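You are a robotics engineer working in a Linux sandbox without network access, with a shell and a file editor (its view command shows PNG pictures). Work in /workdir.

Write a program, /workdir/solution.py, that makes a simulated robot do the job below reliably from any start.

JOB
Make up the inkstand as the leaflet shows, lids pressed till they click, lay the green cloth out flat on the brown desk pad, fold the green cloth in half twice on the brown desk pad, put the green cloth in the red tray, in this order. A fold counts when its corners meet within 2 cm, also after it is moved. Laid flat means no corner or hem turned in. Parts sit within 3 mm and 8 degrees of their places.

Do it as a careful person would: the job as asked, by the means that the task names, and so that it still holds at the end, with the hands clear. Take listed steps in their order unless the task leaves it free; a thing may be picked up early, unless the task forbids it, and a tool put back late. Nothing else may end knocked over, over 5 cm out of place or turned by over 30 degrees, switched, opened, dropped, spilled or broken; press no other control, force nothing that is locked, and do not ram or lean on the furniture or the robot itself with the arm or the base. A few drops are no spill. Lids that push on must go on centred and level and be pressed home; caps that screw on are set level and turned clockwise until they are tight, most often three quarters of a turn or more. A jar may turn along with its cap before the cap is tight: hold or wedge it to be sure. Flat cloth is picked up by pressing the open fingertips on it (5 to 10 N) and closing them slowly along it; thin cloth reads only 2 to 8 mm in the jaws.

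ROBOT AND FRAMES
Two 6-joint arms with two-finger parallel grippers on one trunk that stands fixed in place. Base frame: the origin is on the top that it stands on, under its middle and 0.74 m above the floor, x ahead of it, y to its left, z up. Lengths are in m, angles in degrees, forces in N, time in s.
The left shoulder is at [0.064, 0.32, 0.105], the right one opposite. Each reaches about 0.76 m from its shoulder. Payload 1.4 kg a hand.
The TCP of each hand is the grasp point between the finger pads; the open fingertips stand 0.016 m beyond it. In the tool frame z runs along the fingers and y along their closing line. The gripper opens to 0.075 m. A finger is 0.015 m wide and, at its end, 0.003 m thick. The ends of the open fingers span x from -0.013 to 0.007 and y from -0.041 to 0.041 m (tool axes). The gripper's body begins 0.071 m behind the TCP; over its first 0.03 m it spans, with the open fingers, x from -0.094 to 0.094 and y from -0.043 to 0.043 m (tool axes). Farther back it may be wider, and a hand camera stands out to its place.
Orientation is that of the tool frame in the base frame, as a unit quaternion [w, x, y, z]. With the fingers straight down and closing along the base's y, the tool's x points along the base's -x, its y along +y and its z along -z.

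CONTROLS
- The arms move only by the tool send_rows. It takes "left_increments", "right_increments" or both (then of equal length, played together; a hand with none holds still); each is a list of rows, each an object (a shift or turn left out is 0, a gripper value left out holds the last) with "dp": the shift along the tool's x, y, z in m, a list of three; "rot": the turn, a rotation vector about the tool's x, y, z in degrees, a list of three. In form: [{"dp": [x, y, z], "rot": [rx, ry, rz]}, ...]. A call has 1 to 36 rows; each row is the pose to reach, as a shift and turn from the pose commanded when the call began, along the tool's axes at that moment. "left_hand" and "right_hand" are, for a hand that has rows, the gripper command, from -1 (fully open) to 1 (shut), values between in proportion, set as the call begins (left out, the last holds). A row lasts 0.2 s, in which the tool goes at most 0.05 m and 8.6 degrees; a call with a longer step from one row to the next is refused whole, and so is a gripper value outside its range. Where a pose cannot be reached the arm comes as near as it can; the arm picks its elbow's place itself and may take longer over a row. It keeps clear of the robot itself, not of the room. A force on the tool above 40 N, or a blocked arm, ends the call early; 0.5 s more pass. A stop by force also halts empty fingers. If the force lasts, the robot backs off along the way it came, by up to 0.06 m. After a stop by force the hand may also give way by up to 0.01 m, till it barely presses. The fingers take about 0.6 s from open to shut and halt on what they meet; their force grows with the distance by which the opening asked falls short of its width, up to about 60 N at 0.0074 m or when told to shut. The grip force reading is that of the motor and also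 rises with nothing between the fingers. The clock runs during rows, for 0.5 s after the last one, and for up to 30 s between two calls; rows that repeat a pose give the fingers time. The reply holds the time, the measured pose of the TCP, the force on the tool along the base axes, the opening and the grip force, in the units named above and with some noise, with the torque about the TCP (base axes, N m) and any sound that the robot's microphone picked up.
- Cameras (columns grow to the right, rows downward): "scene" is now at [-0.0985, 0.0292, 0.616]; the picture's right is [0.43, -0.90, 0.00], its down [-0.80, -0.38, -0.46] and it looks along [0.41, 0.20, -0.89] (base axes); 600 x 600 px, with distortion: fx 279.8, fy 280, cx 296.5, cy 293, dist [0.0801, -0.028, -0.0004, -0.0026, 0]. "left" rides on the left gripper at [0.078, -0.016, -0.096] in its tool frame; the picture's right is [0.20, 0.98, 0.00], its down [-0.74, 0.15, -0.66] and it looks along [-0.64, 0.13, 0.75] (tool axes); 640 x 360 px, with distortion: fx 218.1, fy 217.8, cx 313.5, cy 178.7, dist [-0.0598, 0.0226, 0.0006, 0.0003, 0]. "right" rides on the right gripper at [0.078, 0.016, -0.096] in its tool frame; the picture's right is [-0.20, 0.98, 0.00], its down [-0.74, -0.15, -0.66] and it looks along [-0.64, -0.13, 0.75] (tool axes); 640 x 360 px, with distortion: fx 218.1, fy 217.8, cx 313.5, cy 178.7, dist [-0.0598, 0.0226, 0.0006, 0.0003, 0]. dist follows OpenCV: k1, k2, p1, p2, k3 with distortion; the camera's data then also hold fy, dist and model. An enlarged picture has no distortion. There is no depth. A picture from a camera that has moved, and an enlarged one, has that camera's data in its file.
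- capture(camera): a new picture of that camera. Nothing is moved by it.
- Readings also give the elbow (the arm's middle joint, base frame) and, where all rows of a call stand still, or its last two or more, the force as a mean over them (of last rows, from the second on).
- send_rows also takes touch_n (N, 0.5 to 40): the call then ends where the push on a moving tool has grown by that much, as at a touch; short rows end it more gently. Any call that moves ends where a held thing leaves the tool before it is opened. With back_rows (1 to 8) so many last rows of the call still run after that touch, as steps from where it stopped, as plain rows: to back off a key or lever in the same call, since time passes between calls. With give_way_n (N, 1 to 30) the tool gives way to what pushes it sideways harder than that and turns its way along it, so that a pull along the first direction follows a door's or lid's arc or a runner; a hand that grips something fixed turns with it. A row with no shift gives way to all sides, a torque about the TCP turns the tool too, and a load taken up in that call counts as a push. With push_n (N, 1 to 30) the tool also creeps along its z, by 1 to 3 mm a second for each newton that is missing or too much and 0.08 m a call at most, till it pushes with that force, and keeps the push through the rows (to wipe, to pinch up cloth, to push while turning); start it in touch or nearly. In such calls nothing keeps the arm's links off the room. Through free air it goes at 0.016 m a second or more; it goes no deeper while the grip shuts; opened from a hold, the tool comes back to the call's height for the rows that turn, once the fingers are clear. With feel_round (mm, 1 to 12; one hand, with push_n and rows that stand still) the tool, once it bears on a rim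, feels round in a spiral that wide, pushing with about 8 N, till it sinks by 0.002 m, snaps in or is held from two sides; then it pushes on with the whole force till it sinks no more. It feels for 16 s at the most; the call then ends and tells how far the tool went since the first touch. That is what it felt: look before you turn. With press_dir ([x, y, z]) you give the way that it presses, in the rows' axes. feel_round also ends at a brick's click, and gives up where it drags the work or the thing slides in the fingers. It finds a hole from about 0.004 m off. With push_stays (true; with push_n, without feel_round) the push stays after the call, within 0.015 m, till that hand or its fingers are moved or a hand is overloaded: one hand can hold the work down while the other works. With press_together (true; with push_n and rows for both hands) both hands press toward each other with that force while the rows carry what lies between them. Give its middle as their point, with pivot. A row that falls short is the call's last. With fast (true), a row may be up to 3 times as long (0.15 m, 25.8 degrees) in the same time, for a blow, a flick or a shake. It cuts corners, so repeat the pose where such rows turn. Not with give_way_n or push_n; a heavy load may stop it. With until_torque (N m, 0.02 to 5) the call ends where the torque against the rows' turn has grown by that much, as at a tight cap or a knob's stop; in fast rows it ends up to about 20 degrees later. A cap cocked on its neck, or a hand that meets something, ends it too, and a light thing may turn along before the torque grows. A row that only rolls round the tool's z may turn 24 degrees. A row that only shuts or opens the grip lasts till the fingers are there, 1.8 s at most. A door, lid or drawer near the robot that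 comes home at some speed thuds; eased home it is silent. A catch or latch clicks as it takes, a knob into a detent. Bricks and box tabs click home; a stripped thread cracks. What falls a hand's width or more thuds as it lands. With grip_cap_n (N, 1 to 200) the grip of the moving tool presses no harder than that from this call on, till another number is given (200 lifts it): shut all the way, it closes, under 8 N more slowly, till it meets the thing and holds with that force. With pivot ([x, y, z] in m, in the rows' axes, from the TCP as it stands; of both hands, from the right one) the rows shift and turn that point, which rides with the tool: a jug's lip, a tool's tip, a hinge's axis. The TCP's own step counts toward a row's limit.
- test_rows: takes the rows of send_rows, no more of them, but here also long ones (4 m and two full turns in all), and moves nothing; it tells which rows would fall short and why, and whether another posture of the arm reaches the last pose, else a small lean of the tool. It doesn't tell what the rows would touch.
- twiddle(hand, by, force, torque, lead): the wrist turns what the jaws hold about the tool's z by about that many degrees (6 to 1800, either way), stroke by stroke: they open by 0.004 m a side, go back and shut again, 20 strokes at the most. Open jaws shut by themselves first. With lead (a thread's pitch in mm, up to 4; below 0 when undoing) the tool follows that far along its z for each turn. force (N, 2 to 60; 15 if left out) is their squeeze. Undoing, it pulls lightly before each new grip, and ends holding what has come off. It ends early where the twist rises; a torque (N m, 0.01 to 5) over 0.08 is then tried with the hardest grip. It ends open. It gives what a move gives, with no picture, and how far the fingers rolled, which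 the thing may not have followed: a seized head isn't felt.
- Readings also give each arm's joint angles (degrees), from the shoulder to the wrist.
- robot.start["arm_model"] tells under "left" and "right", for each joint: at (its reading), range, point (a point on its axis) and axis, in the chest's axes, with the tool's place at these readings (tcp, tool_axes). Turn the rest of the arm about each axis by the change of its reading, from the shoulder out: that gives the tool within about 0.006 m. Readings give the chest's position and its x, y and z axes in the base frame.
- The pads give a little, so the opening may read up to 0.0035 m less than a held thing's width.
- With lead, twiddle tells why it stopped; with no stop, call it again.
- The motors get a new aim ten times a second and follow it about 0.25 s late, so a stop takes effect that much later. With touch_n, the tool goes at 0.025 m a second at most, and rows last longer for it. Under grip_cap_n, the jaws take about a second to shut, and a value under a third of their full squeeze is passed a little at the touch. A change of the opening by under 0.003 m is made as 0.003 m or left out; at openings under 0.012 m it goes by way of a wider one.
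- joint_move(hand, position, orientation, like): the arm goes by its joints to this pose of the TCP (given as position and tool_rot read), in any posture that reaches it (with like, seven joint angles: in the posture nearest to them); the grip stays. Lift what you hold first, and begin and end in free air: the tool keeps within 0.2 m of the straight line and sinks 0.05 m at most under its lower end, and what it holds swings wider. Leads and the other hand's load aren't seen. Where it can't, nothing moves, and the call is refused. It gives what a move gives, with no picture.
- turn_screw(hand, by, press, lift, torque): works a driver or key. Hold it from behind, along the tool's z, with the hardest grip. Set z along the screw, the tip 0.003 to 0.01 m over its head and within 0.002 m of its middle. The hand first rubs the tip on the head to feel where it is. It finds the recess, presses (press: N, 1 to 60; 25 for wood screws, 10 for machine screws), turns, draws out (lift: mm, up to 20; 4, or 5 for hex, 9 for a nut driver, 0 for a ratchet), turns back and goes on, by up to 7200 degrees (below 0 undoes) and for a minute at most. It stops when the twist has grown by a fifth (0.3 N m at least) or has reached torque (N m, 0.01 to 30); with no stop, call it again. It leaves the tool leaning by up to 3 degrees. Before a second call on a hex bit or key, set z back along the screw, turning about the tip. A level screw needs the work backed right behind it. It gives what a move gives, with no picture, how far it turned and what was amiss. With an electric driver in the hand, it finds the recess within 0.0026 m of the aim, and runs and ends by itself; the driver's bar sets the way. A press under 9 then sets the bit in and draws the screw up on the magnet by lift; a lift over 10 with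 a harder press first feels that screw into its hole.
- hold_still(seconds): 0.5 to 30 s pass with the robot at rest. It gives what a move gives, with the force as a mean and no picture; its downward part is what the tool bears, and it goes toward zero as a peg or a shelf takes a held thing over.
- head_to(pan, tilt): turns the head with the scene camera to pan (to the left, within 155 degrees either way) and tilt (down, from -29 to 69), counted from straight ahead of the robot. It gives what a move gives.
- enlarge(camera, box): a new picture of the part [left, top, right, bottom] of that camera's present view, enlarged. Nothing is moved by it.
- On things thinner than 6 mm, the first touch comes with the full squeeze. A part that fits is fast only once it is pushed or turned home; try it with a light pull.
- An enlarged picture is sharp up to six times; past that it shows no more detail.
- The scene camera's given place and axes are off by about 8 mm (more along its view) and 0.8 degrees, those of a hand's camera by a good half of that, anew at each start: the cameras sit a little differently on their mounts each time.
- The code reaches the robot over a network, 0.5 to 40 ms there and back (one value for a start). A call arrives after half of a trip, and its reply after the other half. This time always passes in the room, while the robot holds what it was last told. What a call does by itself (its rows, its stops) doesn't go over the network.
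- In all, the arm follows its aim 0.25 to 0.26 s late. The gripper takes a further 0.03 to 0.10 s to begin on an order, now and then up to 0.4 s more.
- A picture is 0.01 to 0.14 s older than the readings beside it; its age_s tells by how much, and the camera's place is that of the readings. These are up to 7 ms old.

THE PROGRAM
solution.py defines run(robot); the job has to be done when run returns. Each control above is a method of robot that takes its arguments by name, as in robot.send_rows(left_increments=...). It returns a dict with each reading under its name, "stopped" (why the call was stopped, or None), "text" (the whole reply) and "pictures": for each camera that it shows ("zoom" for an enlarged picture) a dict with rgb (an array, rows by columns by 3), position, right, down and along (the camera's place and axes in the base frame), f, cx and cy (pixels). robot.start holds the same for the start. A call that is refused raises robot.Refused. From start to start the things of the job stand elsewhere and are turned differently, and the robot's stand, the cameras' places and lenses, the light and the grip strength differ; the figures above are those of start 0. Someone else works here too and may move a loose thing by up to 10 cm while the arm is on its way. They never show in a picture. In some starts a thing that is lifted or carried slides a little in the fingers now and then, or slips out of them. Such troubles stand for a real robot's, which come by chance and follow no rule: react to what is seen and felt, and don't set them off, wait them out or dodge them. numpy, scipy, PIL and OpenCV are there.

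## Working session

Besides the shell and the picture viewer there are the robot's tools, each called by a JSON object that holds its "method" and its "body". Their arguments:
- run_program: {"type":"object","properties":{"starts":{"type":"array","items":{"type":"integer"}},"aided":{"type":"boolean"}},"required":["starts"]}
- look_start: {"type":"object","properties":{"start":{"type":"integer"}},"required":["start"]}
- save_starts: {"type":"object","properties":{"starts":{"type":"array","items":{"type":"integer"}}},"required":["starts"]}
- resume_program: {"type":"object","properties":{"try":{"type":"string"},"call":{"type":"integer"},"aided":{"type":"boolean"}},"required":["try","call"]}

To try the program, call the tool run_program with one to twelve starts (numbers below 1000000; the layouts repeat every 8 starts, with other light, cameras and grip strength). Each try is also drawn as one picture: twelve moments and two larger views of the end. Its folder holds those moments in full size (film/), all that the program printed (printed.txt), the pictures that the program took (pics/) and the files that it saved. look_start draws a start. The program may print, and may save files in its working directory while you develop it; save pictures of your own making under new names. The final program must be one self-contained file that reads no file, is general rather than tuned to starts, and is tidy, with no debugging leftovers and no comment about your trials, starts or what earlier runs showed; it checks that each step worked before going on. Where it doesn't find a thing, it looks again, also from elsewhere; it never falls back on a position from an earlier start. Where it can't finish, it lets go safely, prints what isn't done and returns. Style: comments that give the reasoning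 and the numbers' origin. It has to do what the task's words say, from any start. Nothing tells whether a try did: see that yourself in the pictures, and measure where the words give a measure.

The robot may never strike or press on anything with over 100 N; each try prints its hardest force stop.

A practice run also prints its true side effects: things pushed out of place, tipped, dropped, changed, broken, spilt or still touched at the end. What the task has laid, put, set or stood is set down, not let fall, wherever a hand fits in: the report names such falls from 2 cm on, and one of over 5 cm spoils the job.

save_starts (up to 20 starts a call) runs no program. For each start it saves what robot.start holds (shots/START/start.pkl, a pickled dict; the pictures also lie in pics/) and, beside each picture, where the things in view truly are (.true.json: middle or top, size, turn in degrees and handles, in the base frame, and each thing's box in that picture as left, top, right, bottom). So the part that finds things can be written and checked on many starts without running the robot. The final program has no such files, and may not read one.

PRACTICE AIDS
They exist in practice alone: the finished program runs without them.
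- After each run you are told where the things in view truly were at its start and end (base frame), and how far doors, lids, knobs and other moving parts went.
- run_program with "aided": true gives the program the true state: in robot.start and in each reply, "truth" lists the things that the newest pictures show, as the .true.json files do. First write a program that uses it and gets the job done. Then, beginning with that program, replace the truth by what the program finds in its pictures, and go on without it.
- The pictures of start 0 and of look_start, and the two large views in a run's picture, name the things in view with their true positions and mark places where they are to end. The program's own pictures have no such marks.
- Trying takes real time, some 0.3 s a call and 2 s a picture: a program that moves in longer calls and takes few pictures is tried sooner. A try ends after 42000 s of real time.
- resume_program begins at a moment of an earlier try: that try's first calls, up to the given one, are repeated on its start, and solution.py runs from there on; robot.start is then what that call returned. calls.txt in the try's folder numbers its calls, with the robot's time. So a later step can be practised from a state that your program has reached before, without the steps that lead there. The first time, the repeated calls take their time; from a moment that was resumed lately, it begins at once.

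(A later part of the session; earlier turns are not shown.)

```bash
cd /workdir && grep -v "^\[[0-9] \|sight " runs/111_start74/log.txt | sed -n '/fit.*base/,$p' | head -24 | cut -c1-200; sed -n '/^def learn_from/,/^def /p' src/d_cal.py; sed -n '/^class Estimate/,/^def \|^class [A-DF-Z]/p' src/*.py | head -60
```

```text
[50 73s] fit 14 base 0.29 n 59 share 0.25 surprise 1.9 rms 0.29
[52 78s] fit 15 base 0.36 n 68 share 0.28 surprise 1.2 rms 0.42
[54 83s] fit 16 base 0.96 n 244 share 1.00 surprise 4.6 rms 0.19
[62 94s] fit 17 learn base n 34 share 0.19 surprise 4.2 rms 0.38
[62 94s] fit 18 learn base n 24 share 0.14 surprise 4.7 rms 0.54
[62 94s] fit 19 learn base n 8 share 0.10 surprise 3.1 rms 0.57
[62 94s] fit 20 learn base n 14 share 0.08 surprise 3.6 rms 0.45
[62 94s] plan steel socket [ 1.44  0.   84.75 81.73]
[66 106s] picked steel socket 0.0189 err [5.1 0.3 0. ] tilt 1
[69 111s] fit 21 nobase n 8 share 0.08 surprise 2.3 rms 0.47
[71 114s] fit 22 base 0.28 n 69 share 0.28 surprise 1.6 rms 0.22
[73 118s] fit 23 base 0.36 n 68 share 0.28 surprise 1.5 rms 0.45
[75 121s] fit 24 base 0.73 n 188 share 1.00 surprise 6.3 rms 0.17
[79 128s] held [-0.   0.2  0.   1.6  0.2 -0.7] 0.85 0.86 73 74 err [ 3.2 -1.2  8.3] tilt 2
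[79 128s] fit 25 badseat n 25 share 0.58 surprise 2.5 rms 0.37
[84 136s]   push [-0.   0.  -3.2]
[85 136s]   RIM off [-0.  1.  0.] tilt 2 yaw 82
[86 153s]    >> send_rows ['the left tool went since the first touch: [0.0003, -0.0001, 0.0]']
[87 155s]   feel [ 0.4  0.  -3.8]
[89 156s] held [ 0.1  0.  -0.   0.1  0.1 -0.3] 0.87 0.87 74 74 err [ 3.4 -1.3 10.5] tilt 2
[89 156s] fit 26 badseat n 24 share 0.56 surprise 3.2 rms 0.35
[93 163s]   push [ 0.4  1.2 11.2]
[94 163s]   RIM off [-0.  4. 12.] tilt 2 yaw 82
[95 180s]    >> send_rows ['the left tool went since the first touch: [0.0001, -0.0001, 0.0]']
def learn_from(arm, poses, name, outline, tint, strong):
    """Fit the arm's errors to its views, from these poses, of a thing of known shape; returns how many served.

    The clearest view is taken in first, which leaves the doubtful ones less play to settle on a wrong edge.
    """
    model, sights, used = arm.rig.model, [], 0
    for pose in poses:
        if arm.ease(pose) > 0.2:
            arm.go(*pose)
            view, play = arm.look(), 'play %d' % len(model.slots)
            model.add(play, 0.0, PLAY_SD)
            hidden = np.maximum(arm.fingers_in(view), behind(view, np.r_[FOOT_PLATE, POLE], 0.015))
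            sights.append((arm.unknowns + [play, name], *(pad_alone(view, model[name], hidden) if name == 'pad' else (view, hidden))))

    def fitted(names, view, hidden):
        return EdgeFit(view, lambda x: arm.camera(view, x).project(placed(outline, x[27:])), *model.belief(names), tint, hidden, strong)

    for sight in sorted(sights, key=lambda sight: -fitted(*sight).clarity):
        fit = fitted(*sight)
        DEBUG_FIT('learn ' + name, fit)
        if fit.count >= 40 and fit.share > 0.45 and fit.surprise < 10 * fit.share:
            model.observe(sight[0], lambda x, fit=fit: fit.misfit(x) / 0.5)
            used += 1
    return used


def learn_pad(rig):
class Estimate:
    """Named groups of unknowns with priors, fitted to all observations by robust Gauss-Newton."""

    def __init__(self):
        self.slots, self.terms = {}, []
        self.x, self.prior, self.sd, self.cov = np.zeros(0), np.zeros(0), np.zeros(0), np.zeros((0, 0))

    def add(self, name, value, sd):
        old, sd = len(self.x), np.asarray(sd, float)
        value = np.broadcast_to(value, sd.shape)
        self.slots[name] = np.arange(old, old + len(sd))
        self.x, self.prior, self.sd = np.r_[self.x, value], np.r_[self.prior, value], np.r_[self.sd, sd]
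        cov = np.diag(self.sd ** 2)
        cov[:old, :old] = self.cov
        self.cov = cov

    def __getitem__(self, name):
        return self.x[self.slots[name]]

    def index(self, names):
        return np.concatenate([self.slots[name] for name in names])

    def belief(self, names):
        i = self.index(names)
        return self.x[i], self.cov[np.ix_(i, i)]

    def observe(self, names, residual):
        """Take in one more observation; residual gives its misfit in standard deviations."""
        self.terms.append((self.index(names), residual))
        for _ in range(12):
            H, g = np.diag(self.sd ** -2), (self.x - self.prior) * self.sd ** -2
            for i, term in self.terms:
                r, J = jacobian(term, self.x[i], self.sd[i] * 1e-3)
                weight = 1 / (1 + (r / max(1.5, 2 * np.median(np.abs(r)))) ** 2)
                H[np.ix_(i, i)] += J.T @ (J * weight[:, None])
                g[i] += J.T @ (r * weight)
            self.cov = np.linalg.inv(H)
            step = self.cov @ g
            self.x = self.x - step
            if np.abs(step / self.sd).max() < 0.01:
                break


# ---------------------------------------------------------------- pictures

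class View:
```

```bash
cd /workdir && wc -l src/*.py && cat src/g_ink.py
```

```text
   251 src/a_geo.py
   286 src/b_see.py
   379 src/c_rig.py
   197 src/d_cal.py
   109 src/dbg.py
     0 src/exp.py
   169 src/f_ink.py
   469 src/g_ink.py
   176 src/m_cloth.py
   283 src/n_cloth.py
   388 src/p_fold.py
  2707 total


# ----------------------------------------------------- inkstand: assembly

# Places (x, y, yaw) from which the hand looks over the desk, as high as it gets with its fingers down.
LOOKOUTS = [(0.33, 0.54, 0), (0.25, 0.55, 0), (0.10, 0.55, 0), (0.30, 0.56, 90), (0.28, 0.44, 90),
            (0.15, 0.68, 10), (0.12, 0.50, 90), (0.33, 0.42, -30), (0.25, 0.65, 45)]
LOOKOUT_HEIGHT = 0.17
PITCH_RANGE = (-33, 45)  # beyond these pitches the gripper's body is lower than its fingertips


def leaflet_parts():
    """The parts in the leaflet's order. With the rail behind, it has blue on the left and red on the right."""
    wells = [Part('inkwell', 'red', 0.048), Part('inkwell', 'blue', -0.048)]
    sockets = [Part('socket', 'steel', 0.098), Part('socket', 'steel', -0.098)]
    lids = [Part('lid', 'gold', well.slot, well) for well in wells]
    pens = [Part('pen', colour, socket.slot, socket) for colour, socket in zip(('red', 'blue'), sockets)]
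    return wells + lids + sockets + [Part('shaker', 'copper', 0.0)] + pens


def gripping(spot, yaw, pitch, rise=0.0):
    """The hand's pose on a part, with the lower corners of its fingers at the height of this spot."""
    R = down(yaw, pitch)
    low = min((R @ [x, 0, TIP])[2] for x in (HEEL, TOE))
    return at(spot - R @ [-0.001, 0, 0.008], spot[2] - low + rise), R


class Inkstand:
    """Makes up the inkstand with the left arm, the only one that reaches it."""

    def __init__(self, rig):
        self.rig, self.arm, self.parts = rig, rig.left, leaflet_parts()
        self.base = self.carried = None

    def note(self, part, where):
        part.where = where
        self.rig.obstacles.pop(part, None)
        if where is not None:
            self.rig.obstacles[part] = part.balls(where)

    def note_base(self, where):
        self.base = where
        for part in self.parts:
            if part.seated:
                self.note(part, self.seat(part, part.home))

    def seat(self, part, z):
        return np.r_[placed([part.slot, 0, 0], self.base)[:2], self.base[2], z, 0, 0]

    def bulk(self):
        """Points around the carried part, in the tool's axes."""
        part = self.carried
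        return np.r_[at(part.body, 0), part.body, [[0, 0, part.height]]] @ self.held[1].T + self.held[0]

    def behind_hand(self, view):
        hidden = self.arm.fingers_in(view)
        if self.carried:
            hidden = np.maximum(hidden, grown(silhouette(self.arm.from_tool(view), self.bulk()), 4))
        return hidden

    def behind_seated(self, view, base):
        hidden = self.behind_hand(view)
        for part in self.parts:
            if part.seated and base is not None:
                cover = placed(placed(part.body, (part.slot, 0, 0, part.home)), base)
                hidden = np.maximum(hidden, grown(silhouette(view, np.r_[cover, at(cover, BASE_TOP)]), 4))
        return hidden

    def fit_base(self, view, where, sd):
        hidden = self.behind_seated(view, where)
        return EdgeFit(view, lambda x: view.project(placed(BASE_OUTLINE, x)), np.r_[where[:3], 0, 0, 0],
                       np.diag(np.square([sd, sd, sd * 400, 0.0007, 0.25, 0.25])), PALE_WOOD, hidden, 0.25)

    def sight_base(self, view):
        where, score = locate(view, BASE_OUTLINE, BASE_TOP, PALE_WOOD, 0.25, WORK, np.arange(0, 360, 2.0))
        fit = max((self.fit_base(view, where + [0, 0, flip], 0.002) for flip in (0, 180)), key=lambda fit: fit.count)
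        DEBUG_FIT('base %.2f' % score, fit)
        if fit.count > 80 and fit.share > 0.75:
            self.note_base(fit.x)

    def sight_parts(self, view, name):
        """Note where the loose parts of this name stand; returns those that the picture shows."""
        loose, seen = [part for part in self.parts if part.name == name and not part.seated], []
        for fit in loose[0].sightings(view, self.behind_seated(view, self.base)):
            on_base = self.base is not None and (
                np.abs((fit.x[:2] - self.base[:2]) @ rot('z', self.base[2])[:2, :2]) < np.divide(BASE_SIZE, 2) + 0.008).all()
            if loose and not on_base:
                part = min(loose, key=lambda part: 0.015 if part.where is None else length(part.where[:2] - fit.x[:2]))
                self.note(part, fit.x)
                part.stood = fit.x
                loose.remove(part)
                seen.append(part)
        return seen

    def survey(self, wanted=()):
        """Look around until the base and the wanted parts are found standing; returns the views."""
        views = []
        for lookout in LOOKOUTS:
            missing = sorted({part.name for part in wanted if part.where is None})
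            if not missing and self.base is not None:
                break
            self.arm.go(*self.arm.raised((at(lookout, 0.0), down(lookout[2])), LOOKOUT_HEIGHT),
                        opening=None if self.carried else FULL_OPENING)
            views.append(self.arm.look())
            if self.base is None:
                self.sight_base(views[-1])
            for name in missing:
                self.sight_parts(views[-1], name)
            if len(wanted) == 1: SAVE('survey', views[-1].rgb); LOG('survey', lookout, TRUE(wanted[0]))
        if self.base is None:
            raise Trouble('the base is not to be found')
        return views

    def comfort(self, part, spot, yaw, pitch):
        """The room that the open hand has on a part and just above, less a little for twisting and leaning."""
        arm, obstacles = self.arm, self.rig.obstacles
        touched = {key: obstacles.pop(key) for key in (part, part.host) if key in obstacles}
        ease = min(arm.ease(gripping(spot, yaw, pitch, rise), None, part.width + 0.016) for rise in (0, 0.025, 0.05))
        obstacles.update(touched)
        return min(ease, 1.5) - (wrap(yaw - arm.outward(spot)) / 200) ** 2 - (pitch / 35) ** 2

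    def best_yaw(self, part, spot, pitch):
        return max(self.arm.outward(spot) + np.arange(-130, 131, 10), key=lambda yaw: self.comfort(part, spot, yaw, pitch))

    def plan(self, part):
        """The hand's pitch and its yaws at the tray and at the base that leave the most room at both."""
        spots, options = [part.grasp_at(where) for where in (part.where, self.seat(part, part.home))], []
        for pitch in range(-15, 36, 5):
            if part.kind == 'inkwell':
                twist = wrap(self.base[2] - part.where[2], 90)
                pairs = [(yaw, yaw + twist) for yaw in part.where[2] + np.arange(0, 360, 90)]
            else:
                pairs = [[self.best_yaw(part, spot, pitch) for spot in spots]]
            options += [(min(self.comfort(part, *each, pitch) for each in zip(spots, yaws)), pitch, *yaws) for yaws in pairs]
        LOG('plan', part.name, np.round(max(options), 2))
        if max(options)[0] < -0.5:
            raise Trouble('the hand cannot get at the %s' % part.name)
        return max(options)[1:]

    def shut_on(self, part, where, pose):
        """Grip a part that is at this place, with the hand in this pose."""
        arm = self.arm
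        arm.grip(0.0, 6, grip_cap_n=58)
        self.note(part, None)
        LOG('picked', part.name, arm.width, ERR(part, where))
        if not -0.0045 < arm.width - part.width < 0.002:  # the pads give by up to 3.5 mm
            raise Trouble('the fingers have missed the %s' % part.name)
        # The fingers have set it parallel to their faces; its frame is taken with its x along them.
        (p, R), (foot, axes), yaw = arm.pose, pose_of(where), angles_of(pose[1])[0]
        self.origin = (foot, rot('z', yaw) @ rot('y', heading([axes[2, 2], axes[:2, 2] @ toward(yaw)])))
        self.carried, self.held = part, (R.T @ (foot - p) * [1, 0, 1], R.T @ self.origin[1])
        arm.load = carried(part.balls(), self.held)

    def grasp(self, part, where, yaw, spot=None):
        """Come down on a part, grip it and lift it."""
        arm, pose = self.arm, gripping(part.grasp_at(where) if spot is None else spot, yaw, self.pitch)
        above = arm.line(pose[0] + 0.03 * UP, pose[1], 0.015)
        arm.follow(above + arm.line(*pose, 0.005, above[-1]))
        self.shut_on(part, where, pose)
        self.rise()

    def rise(self):
        self.rig.travel({self.arm: [self.arm.raised(self.arm.goal, rise) for rise in (0.04, 0.072)]}, 0.015)

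    def loosen(self, part):
        arm = self.arm
        self.carried, arm.load = None, arm.load[:0]
        for _ in range(3):
            with contextlib.suppress(Trouble):  # a stop by force halts the fingers as well
                return arm.follow([(arm.goal[0] + UP * 0.002, arm.goal[1])] * 4, part.width + 0.012, rest=0)

    def release(self, part):
        self.loosen(part)
        self.rise()

    def pick(self, part):
        """Fetch a loose part. It may have been moved meanwhile, so it is sighted again from just above."""
        arm = self.arm
        for swing in (0, 0, 35, -35, 0):  # from one side, another part may hide it
            views = self.survey([part])
            if part.stood is None:
                raise Trouble('the %s is not to be found' % part.name)
            if part.where is None:
                self.stand_up(part, views)
                if self.carried:
                    return
            before, (self.pitch, yaw, self.yaw) = part.where, self.plan(part)
            above, aside = (arm.raised(gripping(part.grasp_at(before), yaw + by, self.pitch), 0.072) for by in (0, swing))
            arm.go(*(aside if arm.ease(aside) > 0.3 else above), opening=part.width + 0.016)
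            view = arm.look()
            if part not in self.sight_parts(view, part.name):
                SAVE('unseen', view.rgb); LOG('unseen', TRUE(part))
                self.note(part, None)
            elif length(part.where[:2] - before[:2]) < 0.008:
                if swing:
                    arm.go(*above)
                return self.grasp(part, part.where, yaw + wrap(part.where[2] - before[2], 90))
        raise Trouble('the %s is not where it was seen' % part.name)

    def pick_fallen(self, part, where):
        arm, dip = self.arm, min(0.009, part.width / 2) * UP  # so far the fingers reach below its axis
        spots = [placed([0, 0, along], where) - dip for along in np.arange(0.25 * part.height + 0.008, 0.75 * part.height, 0.012)]
        if spots[0][2] < BASE_TOP - 0.008:
            self.rig.obstacles['base'] = carried(BASE_BALLS, pose_of(self.base)) - [0, 0, 0.02, 0]
        options = itertools.product(spots, where[2] + np.array([0, 180]), range(-20, 31, 10))
        room, spot, yaw, self.pitch = max(((self.comfort(part, *each), *each) for each in options), key=lambda each: each[0])
        self.rig.obstacles.pop('base', None); LOG('fallen grasp', room, spot, yaw, self.pitch)
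        if room < -0.5:
            raise Trouble('the hand cannot get at the %s' % part.name)
        arm.go(*arm.raised(gripping(spot, yaw, self.pitch), 0.072), opening=part.width + 0.016)
        self.grasp(part, where, yaw, spot)
        if part.kind in ('socket', 'shaker'):
            self.tell_ends(part)

    def find_clearing(self):
        """A spot at the front of the pad where the hand can lean far to either side."""
        heap = Patch(self.rig)
        cells = CLOTH_PLAN.xy[heap.depth > 0.02][::150]
        self.rig.obstacles['heap'] = np.c_[at(cells, 0.02), np.full(len(cells), 0.025)]
        spots = placed([[0.165, y, 0] for y in (-0.02, -0.06, 0.02, -0.10)], self.rig.model['pad'])
        return max(spots, key=lambda spot: min(length(heap.middle - spot[:2]), 0.15))

    def tell_ends(self, part):
        """Only from close by does it show which end of a plain round part is its top."""
        arm = self.arm
        view = arm.look(self.bulk(), 8)
        frames = [self.held, (self.held[0] + part.height * self.held[1][:, 2], self.held[1] @ rot('y', 180))]
        fits = [part.fit(arm.from_tool(view), arm.fingers_in(view, 0.001), np.zeros(6), [0.002, 0.0005, 0.5, 0.003, 0.2, 3.0], frame) for frame in frames]
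        for fit in fits: DEBUG_FIT('ends', fit)
        self.held = frames[np.argmax([fit.count for fit in fits])]
        self.measure_held(part, view)

    def stand_up(self, part, views):
        """Put a fallen part on its foot again.

        It is laid on the pad, where the fingers shift round it until they point toward its foot as far as they
        can. Leaning the other way, they then stand a pen in the hole that it came from. A short part still
        lacks 12 degrees, which it makes up by itself when it is set down; it is gripped again on the spot.
        """
        arm, r, rail = self.arm, part.width / 2, placed(RAIL, self.base)
        where = part.find_fallen([(view, np.maximum(self.behind_seated(view, self.base), silhouette(view, rail))) for view in views])
        clearing = self.find_clearing()
        self.pick_fallen(part, where)
        yaw, sense = arm.outward(clearing) + 85, -1 if self.held[1][0, 2] > 0 else 1
        axes, (first, last) = rot('z', yaw) @ rot('y', 90 * sense), PITCH_RANGE[::sense]
        foot = at(clearing, r) - max(0.02, 0.7 * part.height - r / 2) * axes[:, 2]
        self.lower(foot, axes)
        self.loosen(part)
        pose = gripping(at(clearing, max(0.0, r - 0.01)), yaw, first)
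        arm.move(*pose, 0.005, free=False); NEAR(self.rig, 'regrip', clearing, 0.1)
        self.shut_on(part, np.r_[foot[:2], yaw, r, 90 * sense * toward(yaw + 90)], pose)
        self.rise()
        if part.kind == 'pen':
            self.measure_held(part, arm.look(self.bulk(), 8))
            self.lower(pose_of(part.stood)[0], rot('z', self.best_yaw(part, placed([0, 0, 0.082], part.stood), first + 90 * sense)))
            LOG('in hole', self.foot(), part.stood, TRUE(part))
            if self.foot()[2] > 0.02:
                self.feel_for_hole(part, 8)
            self.release(part)
            return self.note(part, part.stood)
        self.lower(at(clearing, r / 5), rot('z', yaw) @ rot('y', 90 * sense + first - last)); NEAR(self.rig, 'stood', clearing, 0.1)
        part.where = np.r_[self.foot()[:2], yaw, 0, 0, 0]
        self.release(part); LOG('stood', TRUE(part), ERR(part, part.where))
        self.pitch, yaw, self.yaw = self.plan(part)
        arm.go(*arm.raised(gripping(part.grasp_at(part.where), yaw, self.pitch), 0.072), opening=part.width + 0.022)
        self.grasp(part, part.where, yaw)

    def holding(self, foot, axes):
        """The hand's pose that gives the carried part this pose."""
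        R = axes @ self.held[1].T
        return foot - R @ self.held[0], R

    def bearing(self, part, foot):
        """The hand's pose that holds the part upright with its foot at this point."""
        yaw = self.base[2] + 90 * round((self.yaw - self.base[2]) / 90) if part.kind == 'inkwell' else self.yaw
        return self.holding(foot, rot('z', yaw))

    def lower(self, foot, axes):
        """Set the carried part down in this pose. An upright pen may meet the top of its block."""
        arm, pose = self.arm, self.holding(foot, axes)
        early = 0.035 if self.carried.kind == 'pen' and axes[2, 2] > 0.9 else 0.004
        arm.go(*arm.raised(pose, 0.07))
        arm.move(pose[0] + early * UP, pose[1], 0.012)
        press(arm, 4)

    def foot(self):
        p, R = self.arm.pose
        return p + R @ self.held[0]

    def measure_held(self, part, view):
        """See how the part sits in the fingers. If it is not as it was gripped, it has slid along them."""
        local, hidden = self.arm.from_tool(view), self.arm.fingers_in(view, 0.001)
        fit, slid = (part.fit(local, hidden, np.zeros(6), sd, self.held) for sd in
                     ([0.0015, 0.0005, 0.5, 0.0015, 0.2, 0.3], [0.003, 0.0005, 0.5, 0.006, 0.2, 3.0]))
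        LOG('held', (fit.x * [1000, 1000, 1, 1000, 1, 1]).round(1), '%.2f %.2f' % (fit.share, slid.share), fit.count, slid.count, ERR(part, np.r_[self.foot()[:2], 0, self.foot()[2]]))
        if slid.count > 1.3 * fit.count and slid.share > 0.6:
            fit = slid
            DEBUG_FIT('slid', fit); LOG('SLID', (fit.x * [1000, 1000, 1, 1000, 1, 1]).round(1))
        if fit.share > 0.5:
            shift, twist = pose_of(fit.x)
            self.held = (self.held[0] + self.held[1] @ shift, self.held[1] @ twist)
        else: DEBUG_FIT('badheld', fit)

    def come_over(self, part):
        """Carry the part to above its seat, making sure that the base is still there."""
        arm = self.arm
        for _ in range(3):
            self.survey()
            arm.go(*arm.raised(self.bearing(part, at(self.seat(part, 0), 0)), 0.08))
            fit = self.fit_base(arm.look(), self.base, 0.002)
            if fit.count >= 20 and fit.share > 0.7:
                return self.note_base(fit.x)
            DEBUG_FIT('nobase', fit)
            self.base = None
        raise Trouble('the base is not where it was seen')

    def take_aim(self, part):
        """Measure the held part and its seat in one picture, so that the arm's errors drop out."""
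        arm, (p, R), seat = self.arm, self.arm.pose, self.seat(part, part.entry)
        view = arm.look(np.r_[self.bulk(), (placed(rectangle(0, 0, 0, 0.05, 0.05), seat) - p) @ R], 4)
        self.measure_held(part, view)
        if part.host:
            fit = part.host.fit(view, self.behind_hand(view), self.seat(part, HOLE_FLOOR),
                                [0.001, 0.001, 0.7, 0.0005, 0.2, 0.2])
            entry = placed([0, 0, part.entry - HOLE_FLOOR], fit.x)
        else:
            fit = self.fit_base(view, self.base, 0.001)
            entry = placed([part.slot, 0, part.entry], fit.x)
        if fit.share < 0.6: DEBUG_FIT('badseat', fit)
        return (entry if fit.share > 0.6 else pose_of(seat)[0]), view.p

    def steer(self, part, points):
        """Lead the part's foot through points, making up for what the joints' friction holds back."""
        extra = np.zeros(3)
        for point in points:
            self.arm.move(*self.bearing(part, point + extra), 0.004, free=False)
            extra[:2] += 0.8 * (point - self.foot())[:2]

    def feel_for_hole(self, part, millimetres):
        arm = self.arm
        try:
            push(arm, [arm.goal] * 7, 8, feel_round=millimetres)
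        except Trouble:  # it also stops on finding the hole
            if arm.width < part.width / 2:
                raise
        press(arm, 8, 7)

    def insert(self, part):
        """Put the carried part into its seat; it counts as in when it has sunk by half of the way."""
        arm, early = self.arm, 0.0
        for _ in range(3):
            arm.move(*self.bearing(part, at(self.seat(part, 0), part.entry + 0.02)), 0.015)
            entry, eye = self.take_aim(part)
            # One picture leaves open how far off things are. Meeting the rim too early or late tells it.
            aim = entry + early * (eye - entry) / (eye - entry)[2]
            self.steer(part, [aim + rise * UP for rise in (0.010, 0.005, 0.002)])
            press(arm, 8, 7)
            rim, enough = self.foot()[2], aim[2] - (part.entry - part.home) / 2
            LOG('  push', ((self.foot() - aim) * 1000).round(1))
            if rim > enough:
                arm.look(); LOG('  RIM', TRUE(part, True), 'yaw %.0f' % self.yaw)
                self.feel_for_hole(part, 4)
                LOG('  feel', ((self.foot() - aim) * 1000).round(1))
                enough = rim - (part.entry - part.home) / 2
            if self.foot()[2] < enough:
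                return
            early = np.clip(rim - entry[2], -0.003, 0.008)
        raise Trouble('the %s does not go in' % part.name)

    def bear_down(self):
        """Press ever harder until a click is heard, and ease off again."""
        for force in (16, 23, 30, 30, 4):
            if force < 10 or not self.rig.clicked:
                with contextlib.suppress(Trouble):  # with the joints' friction, 30 N may read as the limit of 40
                    push(self.arm, [self.arm.goal] * 5, force)
                LOG('  bear', force, self.rig.clicked, self.arm.force)

    def click(self, part):
        """Press a lid home: first as it is held, and should the fingers slide, with their tips on its top."""
        arm, top = self.arm, self.foot() + part.height * UP
        self.bear_down()
        self.release(part)
        if not self.rig.clicked:
            R = arm.lean(top, self.yaw)[1]
            arm.move(top + 0.01 * UP - R @ [(TOE + HEEL) / 2, 0, TIP], R, 0.012, opening=0.0)
            press(arm, 8)
            self.bear_down(); LOG('  top', self.rig.clicked, ((arm.tips - top) * 1000).round(1))
            self.rise()

    def sits(self, part, where):
        """Whether the part is seen standing here: then half of its outline or more is found, else under 0.3."""
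        view = self.arm.look()
        fit = part.fit(view, self.arm.fingers_in(view), where, [0.0012, 0.0012, 1, 0.003, 1.5, 1.5])
        if fit.share < 0.5: DEBUG_FIT('after', fit)
        LOG('placed', part.name, 'share %.2f z %.4f' % (fit.share, fit.x[3]), fit.x[4:].round(), TRUE(part, True))
        return fit.share > 0.38

    def dropped_in(self, part):
        """Whether the part has slipped out of the fingers over its seat, and into it."""
        if self.arm.width > part.width / 2 or self.base is None or length((self.foot() - self.seat(part, 0)[:3])[:2]) > 0.03:
            return False
        self.release(part)
        return self.sits(part, self.seat(part, part.home))

    def place(self, part):
        """Seat the carried part. A lid that has not clicked, or a part that stands askew, is taken up again."""
        for _ in range(3):
            try:
                self.come_over(part)
                self.rig.clicked = False
                self.insert(part)
            except Trouble:
                if not self.dropped_in(part):
                    raise
                self.grasp(part, self.seat(part, part.home), self.yaw)
                continue
            where = np.r_[self.foot()[:2], self.base[2], part.home, 0, 0]
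            if part.kind == 'lid':
                self.click(part)
                part.seated = self.rig.clicked
            else:
                self.release(part)
                part.seated = self.sits(part, where)
            if part.seated:
                return self.note_base(self.base)
            self.grasp(part, where, self.yaw)
        raise Trouble('the %s does not sit right' % part.name)

    def back_off(self, part):
        """After a mishap, stand a part that is still held where it came from, and take the hand up."""
        arm = self.arm
        if self.carried and arm.width > part.width / 2:
            if self.foot()[2] < 0.07:
                self.rise()
            self.lower(*self.origin)
        if arm.tips[2] < 0.09:
            self.release(part)
        self.carried, arm.load = None, arm.load[:0]

    def study_base(self):
        """Refine the arm's model where it matters most, from views (along, z, yaw, pitch) of the base's holes."""
        arm, model = self.arm, self.rig.model
        model.add('base', self.base[:3], [0.005, 0.005, 1.5])
        views = [(0.0, 0.09, -60, 0), (0.02, 0.08, 0, 0), (-0.01, 0.10, 50, 0), (0.08, 0.09, 0, 12)]
        poses = [(placed([along, 0, z], self.base), down(arm.outward(self.base) + yaw, pitch)) for along, z, yaw, pitch in views]
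        learn_from(arm, poses, 'base', BASE_OUTLINE, PALE_WOOD, 0.25)
        self.base = np.r_[model['base'], 0, 0, 0]

    def make_up(self):
        self.survey(self.parts)
        del self.rig.obstacles['parts tray']  # each part is now known by itself
        self.study_base()
        for part in self.parts:
            for _ in range(6):
                try:
                    self.pick(part)
                    self.place(part)
                    break
                except MISHAPS as trouble:
                    SAVE('trouble', self.arm.look().rgb); MARK(self.rig, 'ink%d' % _calls[0], ink=([(p.where, p.seated) for p in self.parts], self.base))
                    LOG('TROUBLE', trouble, WHERE(trouble), self.arm.width, self.arm.tips, TRUE(part))
                    with contextlib.suppress(Trouble):
                        self.back_off(part)
            else:
                raise Trouble('the %s is not in its place' % part.name)
        self.rig.obstacles.pop('heap', None)
        self.rig.obstacles['parts tray'] = beside_pad(self.rig, 0.04)
        self.rig.obstacles['base'] = carried(BASE_BALLS, pose_of(self.base))
        step_aside(self.rig)
```

```bash
cd /workdir && cat src/exp_pen.txt && cat tools/pens.sh && cat tools/b.sh && cat tools/sum.sh
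```

```text
def PEN(I, part, tag):
    v = I.arm.look(); seat = I.seat(part, 0)
    ps, ss = TRUTH['desk pen'], TRUTH['pen socket']
    p, s = (min(ts, key=lambda t: length(np.array(t['centre'][:2]) - seat[:2])) for ts in (ps, ss))
    d = (np.array(p['centre']) - s['centre']) * 1000; B = rot('z', I.yaw); more = ''
    if tag == 'left':
        h = I.arm.fingers_in(v); where = np.r_[I.F[:2], I.base[2], part.home, 0, 0]
        f = part.fit(v, h, where, [0.001, 0.001, 1, 0.001, 3, 3]); DEBUG_FIT('pen', f)
        more = 'seen %s lean %s share %.2f' % ((((placed([0, 0, 0.061], f.x) - pose_of(where)[0]) @ B) * 1000)[:2].round(1), np.degrees(pose_of(f.x)[1][:, 2] @ B)[:2].round(1), f.share)
    LOG('PEN', part.colour, tag, (d @ B)[:2].round(1), 'tilt', p['tilt'], more)
_release = Inkstand.release
MODE = [0]
def release(self, part):
    if part.kind != 'pen' or self.foot()[0] > 0.2: return _release(self, part)
    arm = self.arm; self.F = self.foot()
    if MODE[0]: push(arm, [arm.goal] * 6, 1)
    PEN(self, part, 'eased%d' % MODE[0])
    self.loosen(part)
    self.rise()
    PEN(self, part, 'left')
_shut = Inkstand.shut_on
def shut_on(self, part, where, pose):
    if part.kind == 'pen':
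        lean = np.degrees(pose_of(where)[1][:, 2] @ rot('z', angles_of(pose[1])[0]))[:2].round(1)
        LOG('PEN seen lean', lean, ERR(part, where)[-6:])
        if abs(lean[0]) < 1.5: where = where * [1, 1, 1, 1, 0, 0] + np.r_[(part.grasp_at(where) - pose_of(where)[0])[:2], 0, 0, 0, 0]
    _shut(self, part, where, pose)
_steer = Inkstand.steer
def steer(self, part, points):
    _steer(self, part, points)
    if part.kind == 'pen': PEN(self, part, 'steered')
Inkstand.release, Inkstand.shut_on, Inkstand.steer = release, shut_on, steer
_lp = leaflet_parts
def leaflet_parts():
    return [p for p in _lp() if p.kind in ('pen', 'socket')]
def main(robot):
    rig = Rig(Spy(robot)); calibrate(rig); I = Inkstand(rig); I.make_up()
    del rig.obstacles['parts tray'], rig.obstacles['base']
    for k in range(1, 4):
        MODE[0] = k % 2
        for part in I.parts[:1:-1]:
            part.seated = False; part.where = part.stood; I.pitch, yaw, I.yaw = I.plan(part); seat = I.seat(part, part.home)
            I.arm.go(*I.arm.raised(gripping(part.grasp_at(seat), I.yaw, I.pitch), 0.072), opening=0.028)
            I.grasp(part, seat, I.yaw); I.measure_held(part, I.arm.look(I.bulk(), 8)); I.lower(pose_of(part.stood)[0], rot('z', yaw))
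            if I.foot()[2] > 0.02: I.feel_for_hole(part, 8)
            I.release(part); I.note(part, part.stood)
        for part in I.parts[2:]:
            I.pick(part); I.place(part)
for d in /workdir/runs/$1_*; do echo $d; grep -h "PEN\|TROUBLE\|FAILED\|held" $d/log.txt | sed 's/^[^ ]* [^ ]* //; s/PEN //; s/ err.*//; s/  */ /g' | cut -c1-150 | awk '/seen lean/ && !/left/ {s=$0; next} /^held/ {h=$0; next} /steered/ {t=$0; next} /eased/ {e=$0; next} {print s " | " h " | " t " | " e " | " $0}' | sed 's/seen lean//; s/| \(red\|blue\) \(eased\|left\)/| \2/g'; done
#!/bin/bash
cd /workdir/src; cat [a-y]_*.py dbg.py ${1:-exp.py} > ../solution.py; python3 -m py_compile ../solution.py
#!/bin/bash
cd /workdir/runs; for d in $1_start*; do echo "== ${d##*start} $(grep -c 'MARK spread' $d/log.txt) rounds; $(grep -E 'MARK (ink|flat[0-9])$' $d/log.txt | sed 's/MARK //' | tr '\n' ' ') $(tail -1 $d/log.txt | cut -d']' -f1)"; grep -E "TROUBLE|FAILED" $d/log.txt | sed "s/TROUBLE //; s/'//g; s/, play\]/]/; s/; the commanded pose is now the measured one//" | cut -c1-130 | head -${2:-12}; done
```

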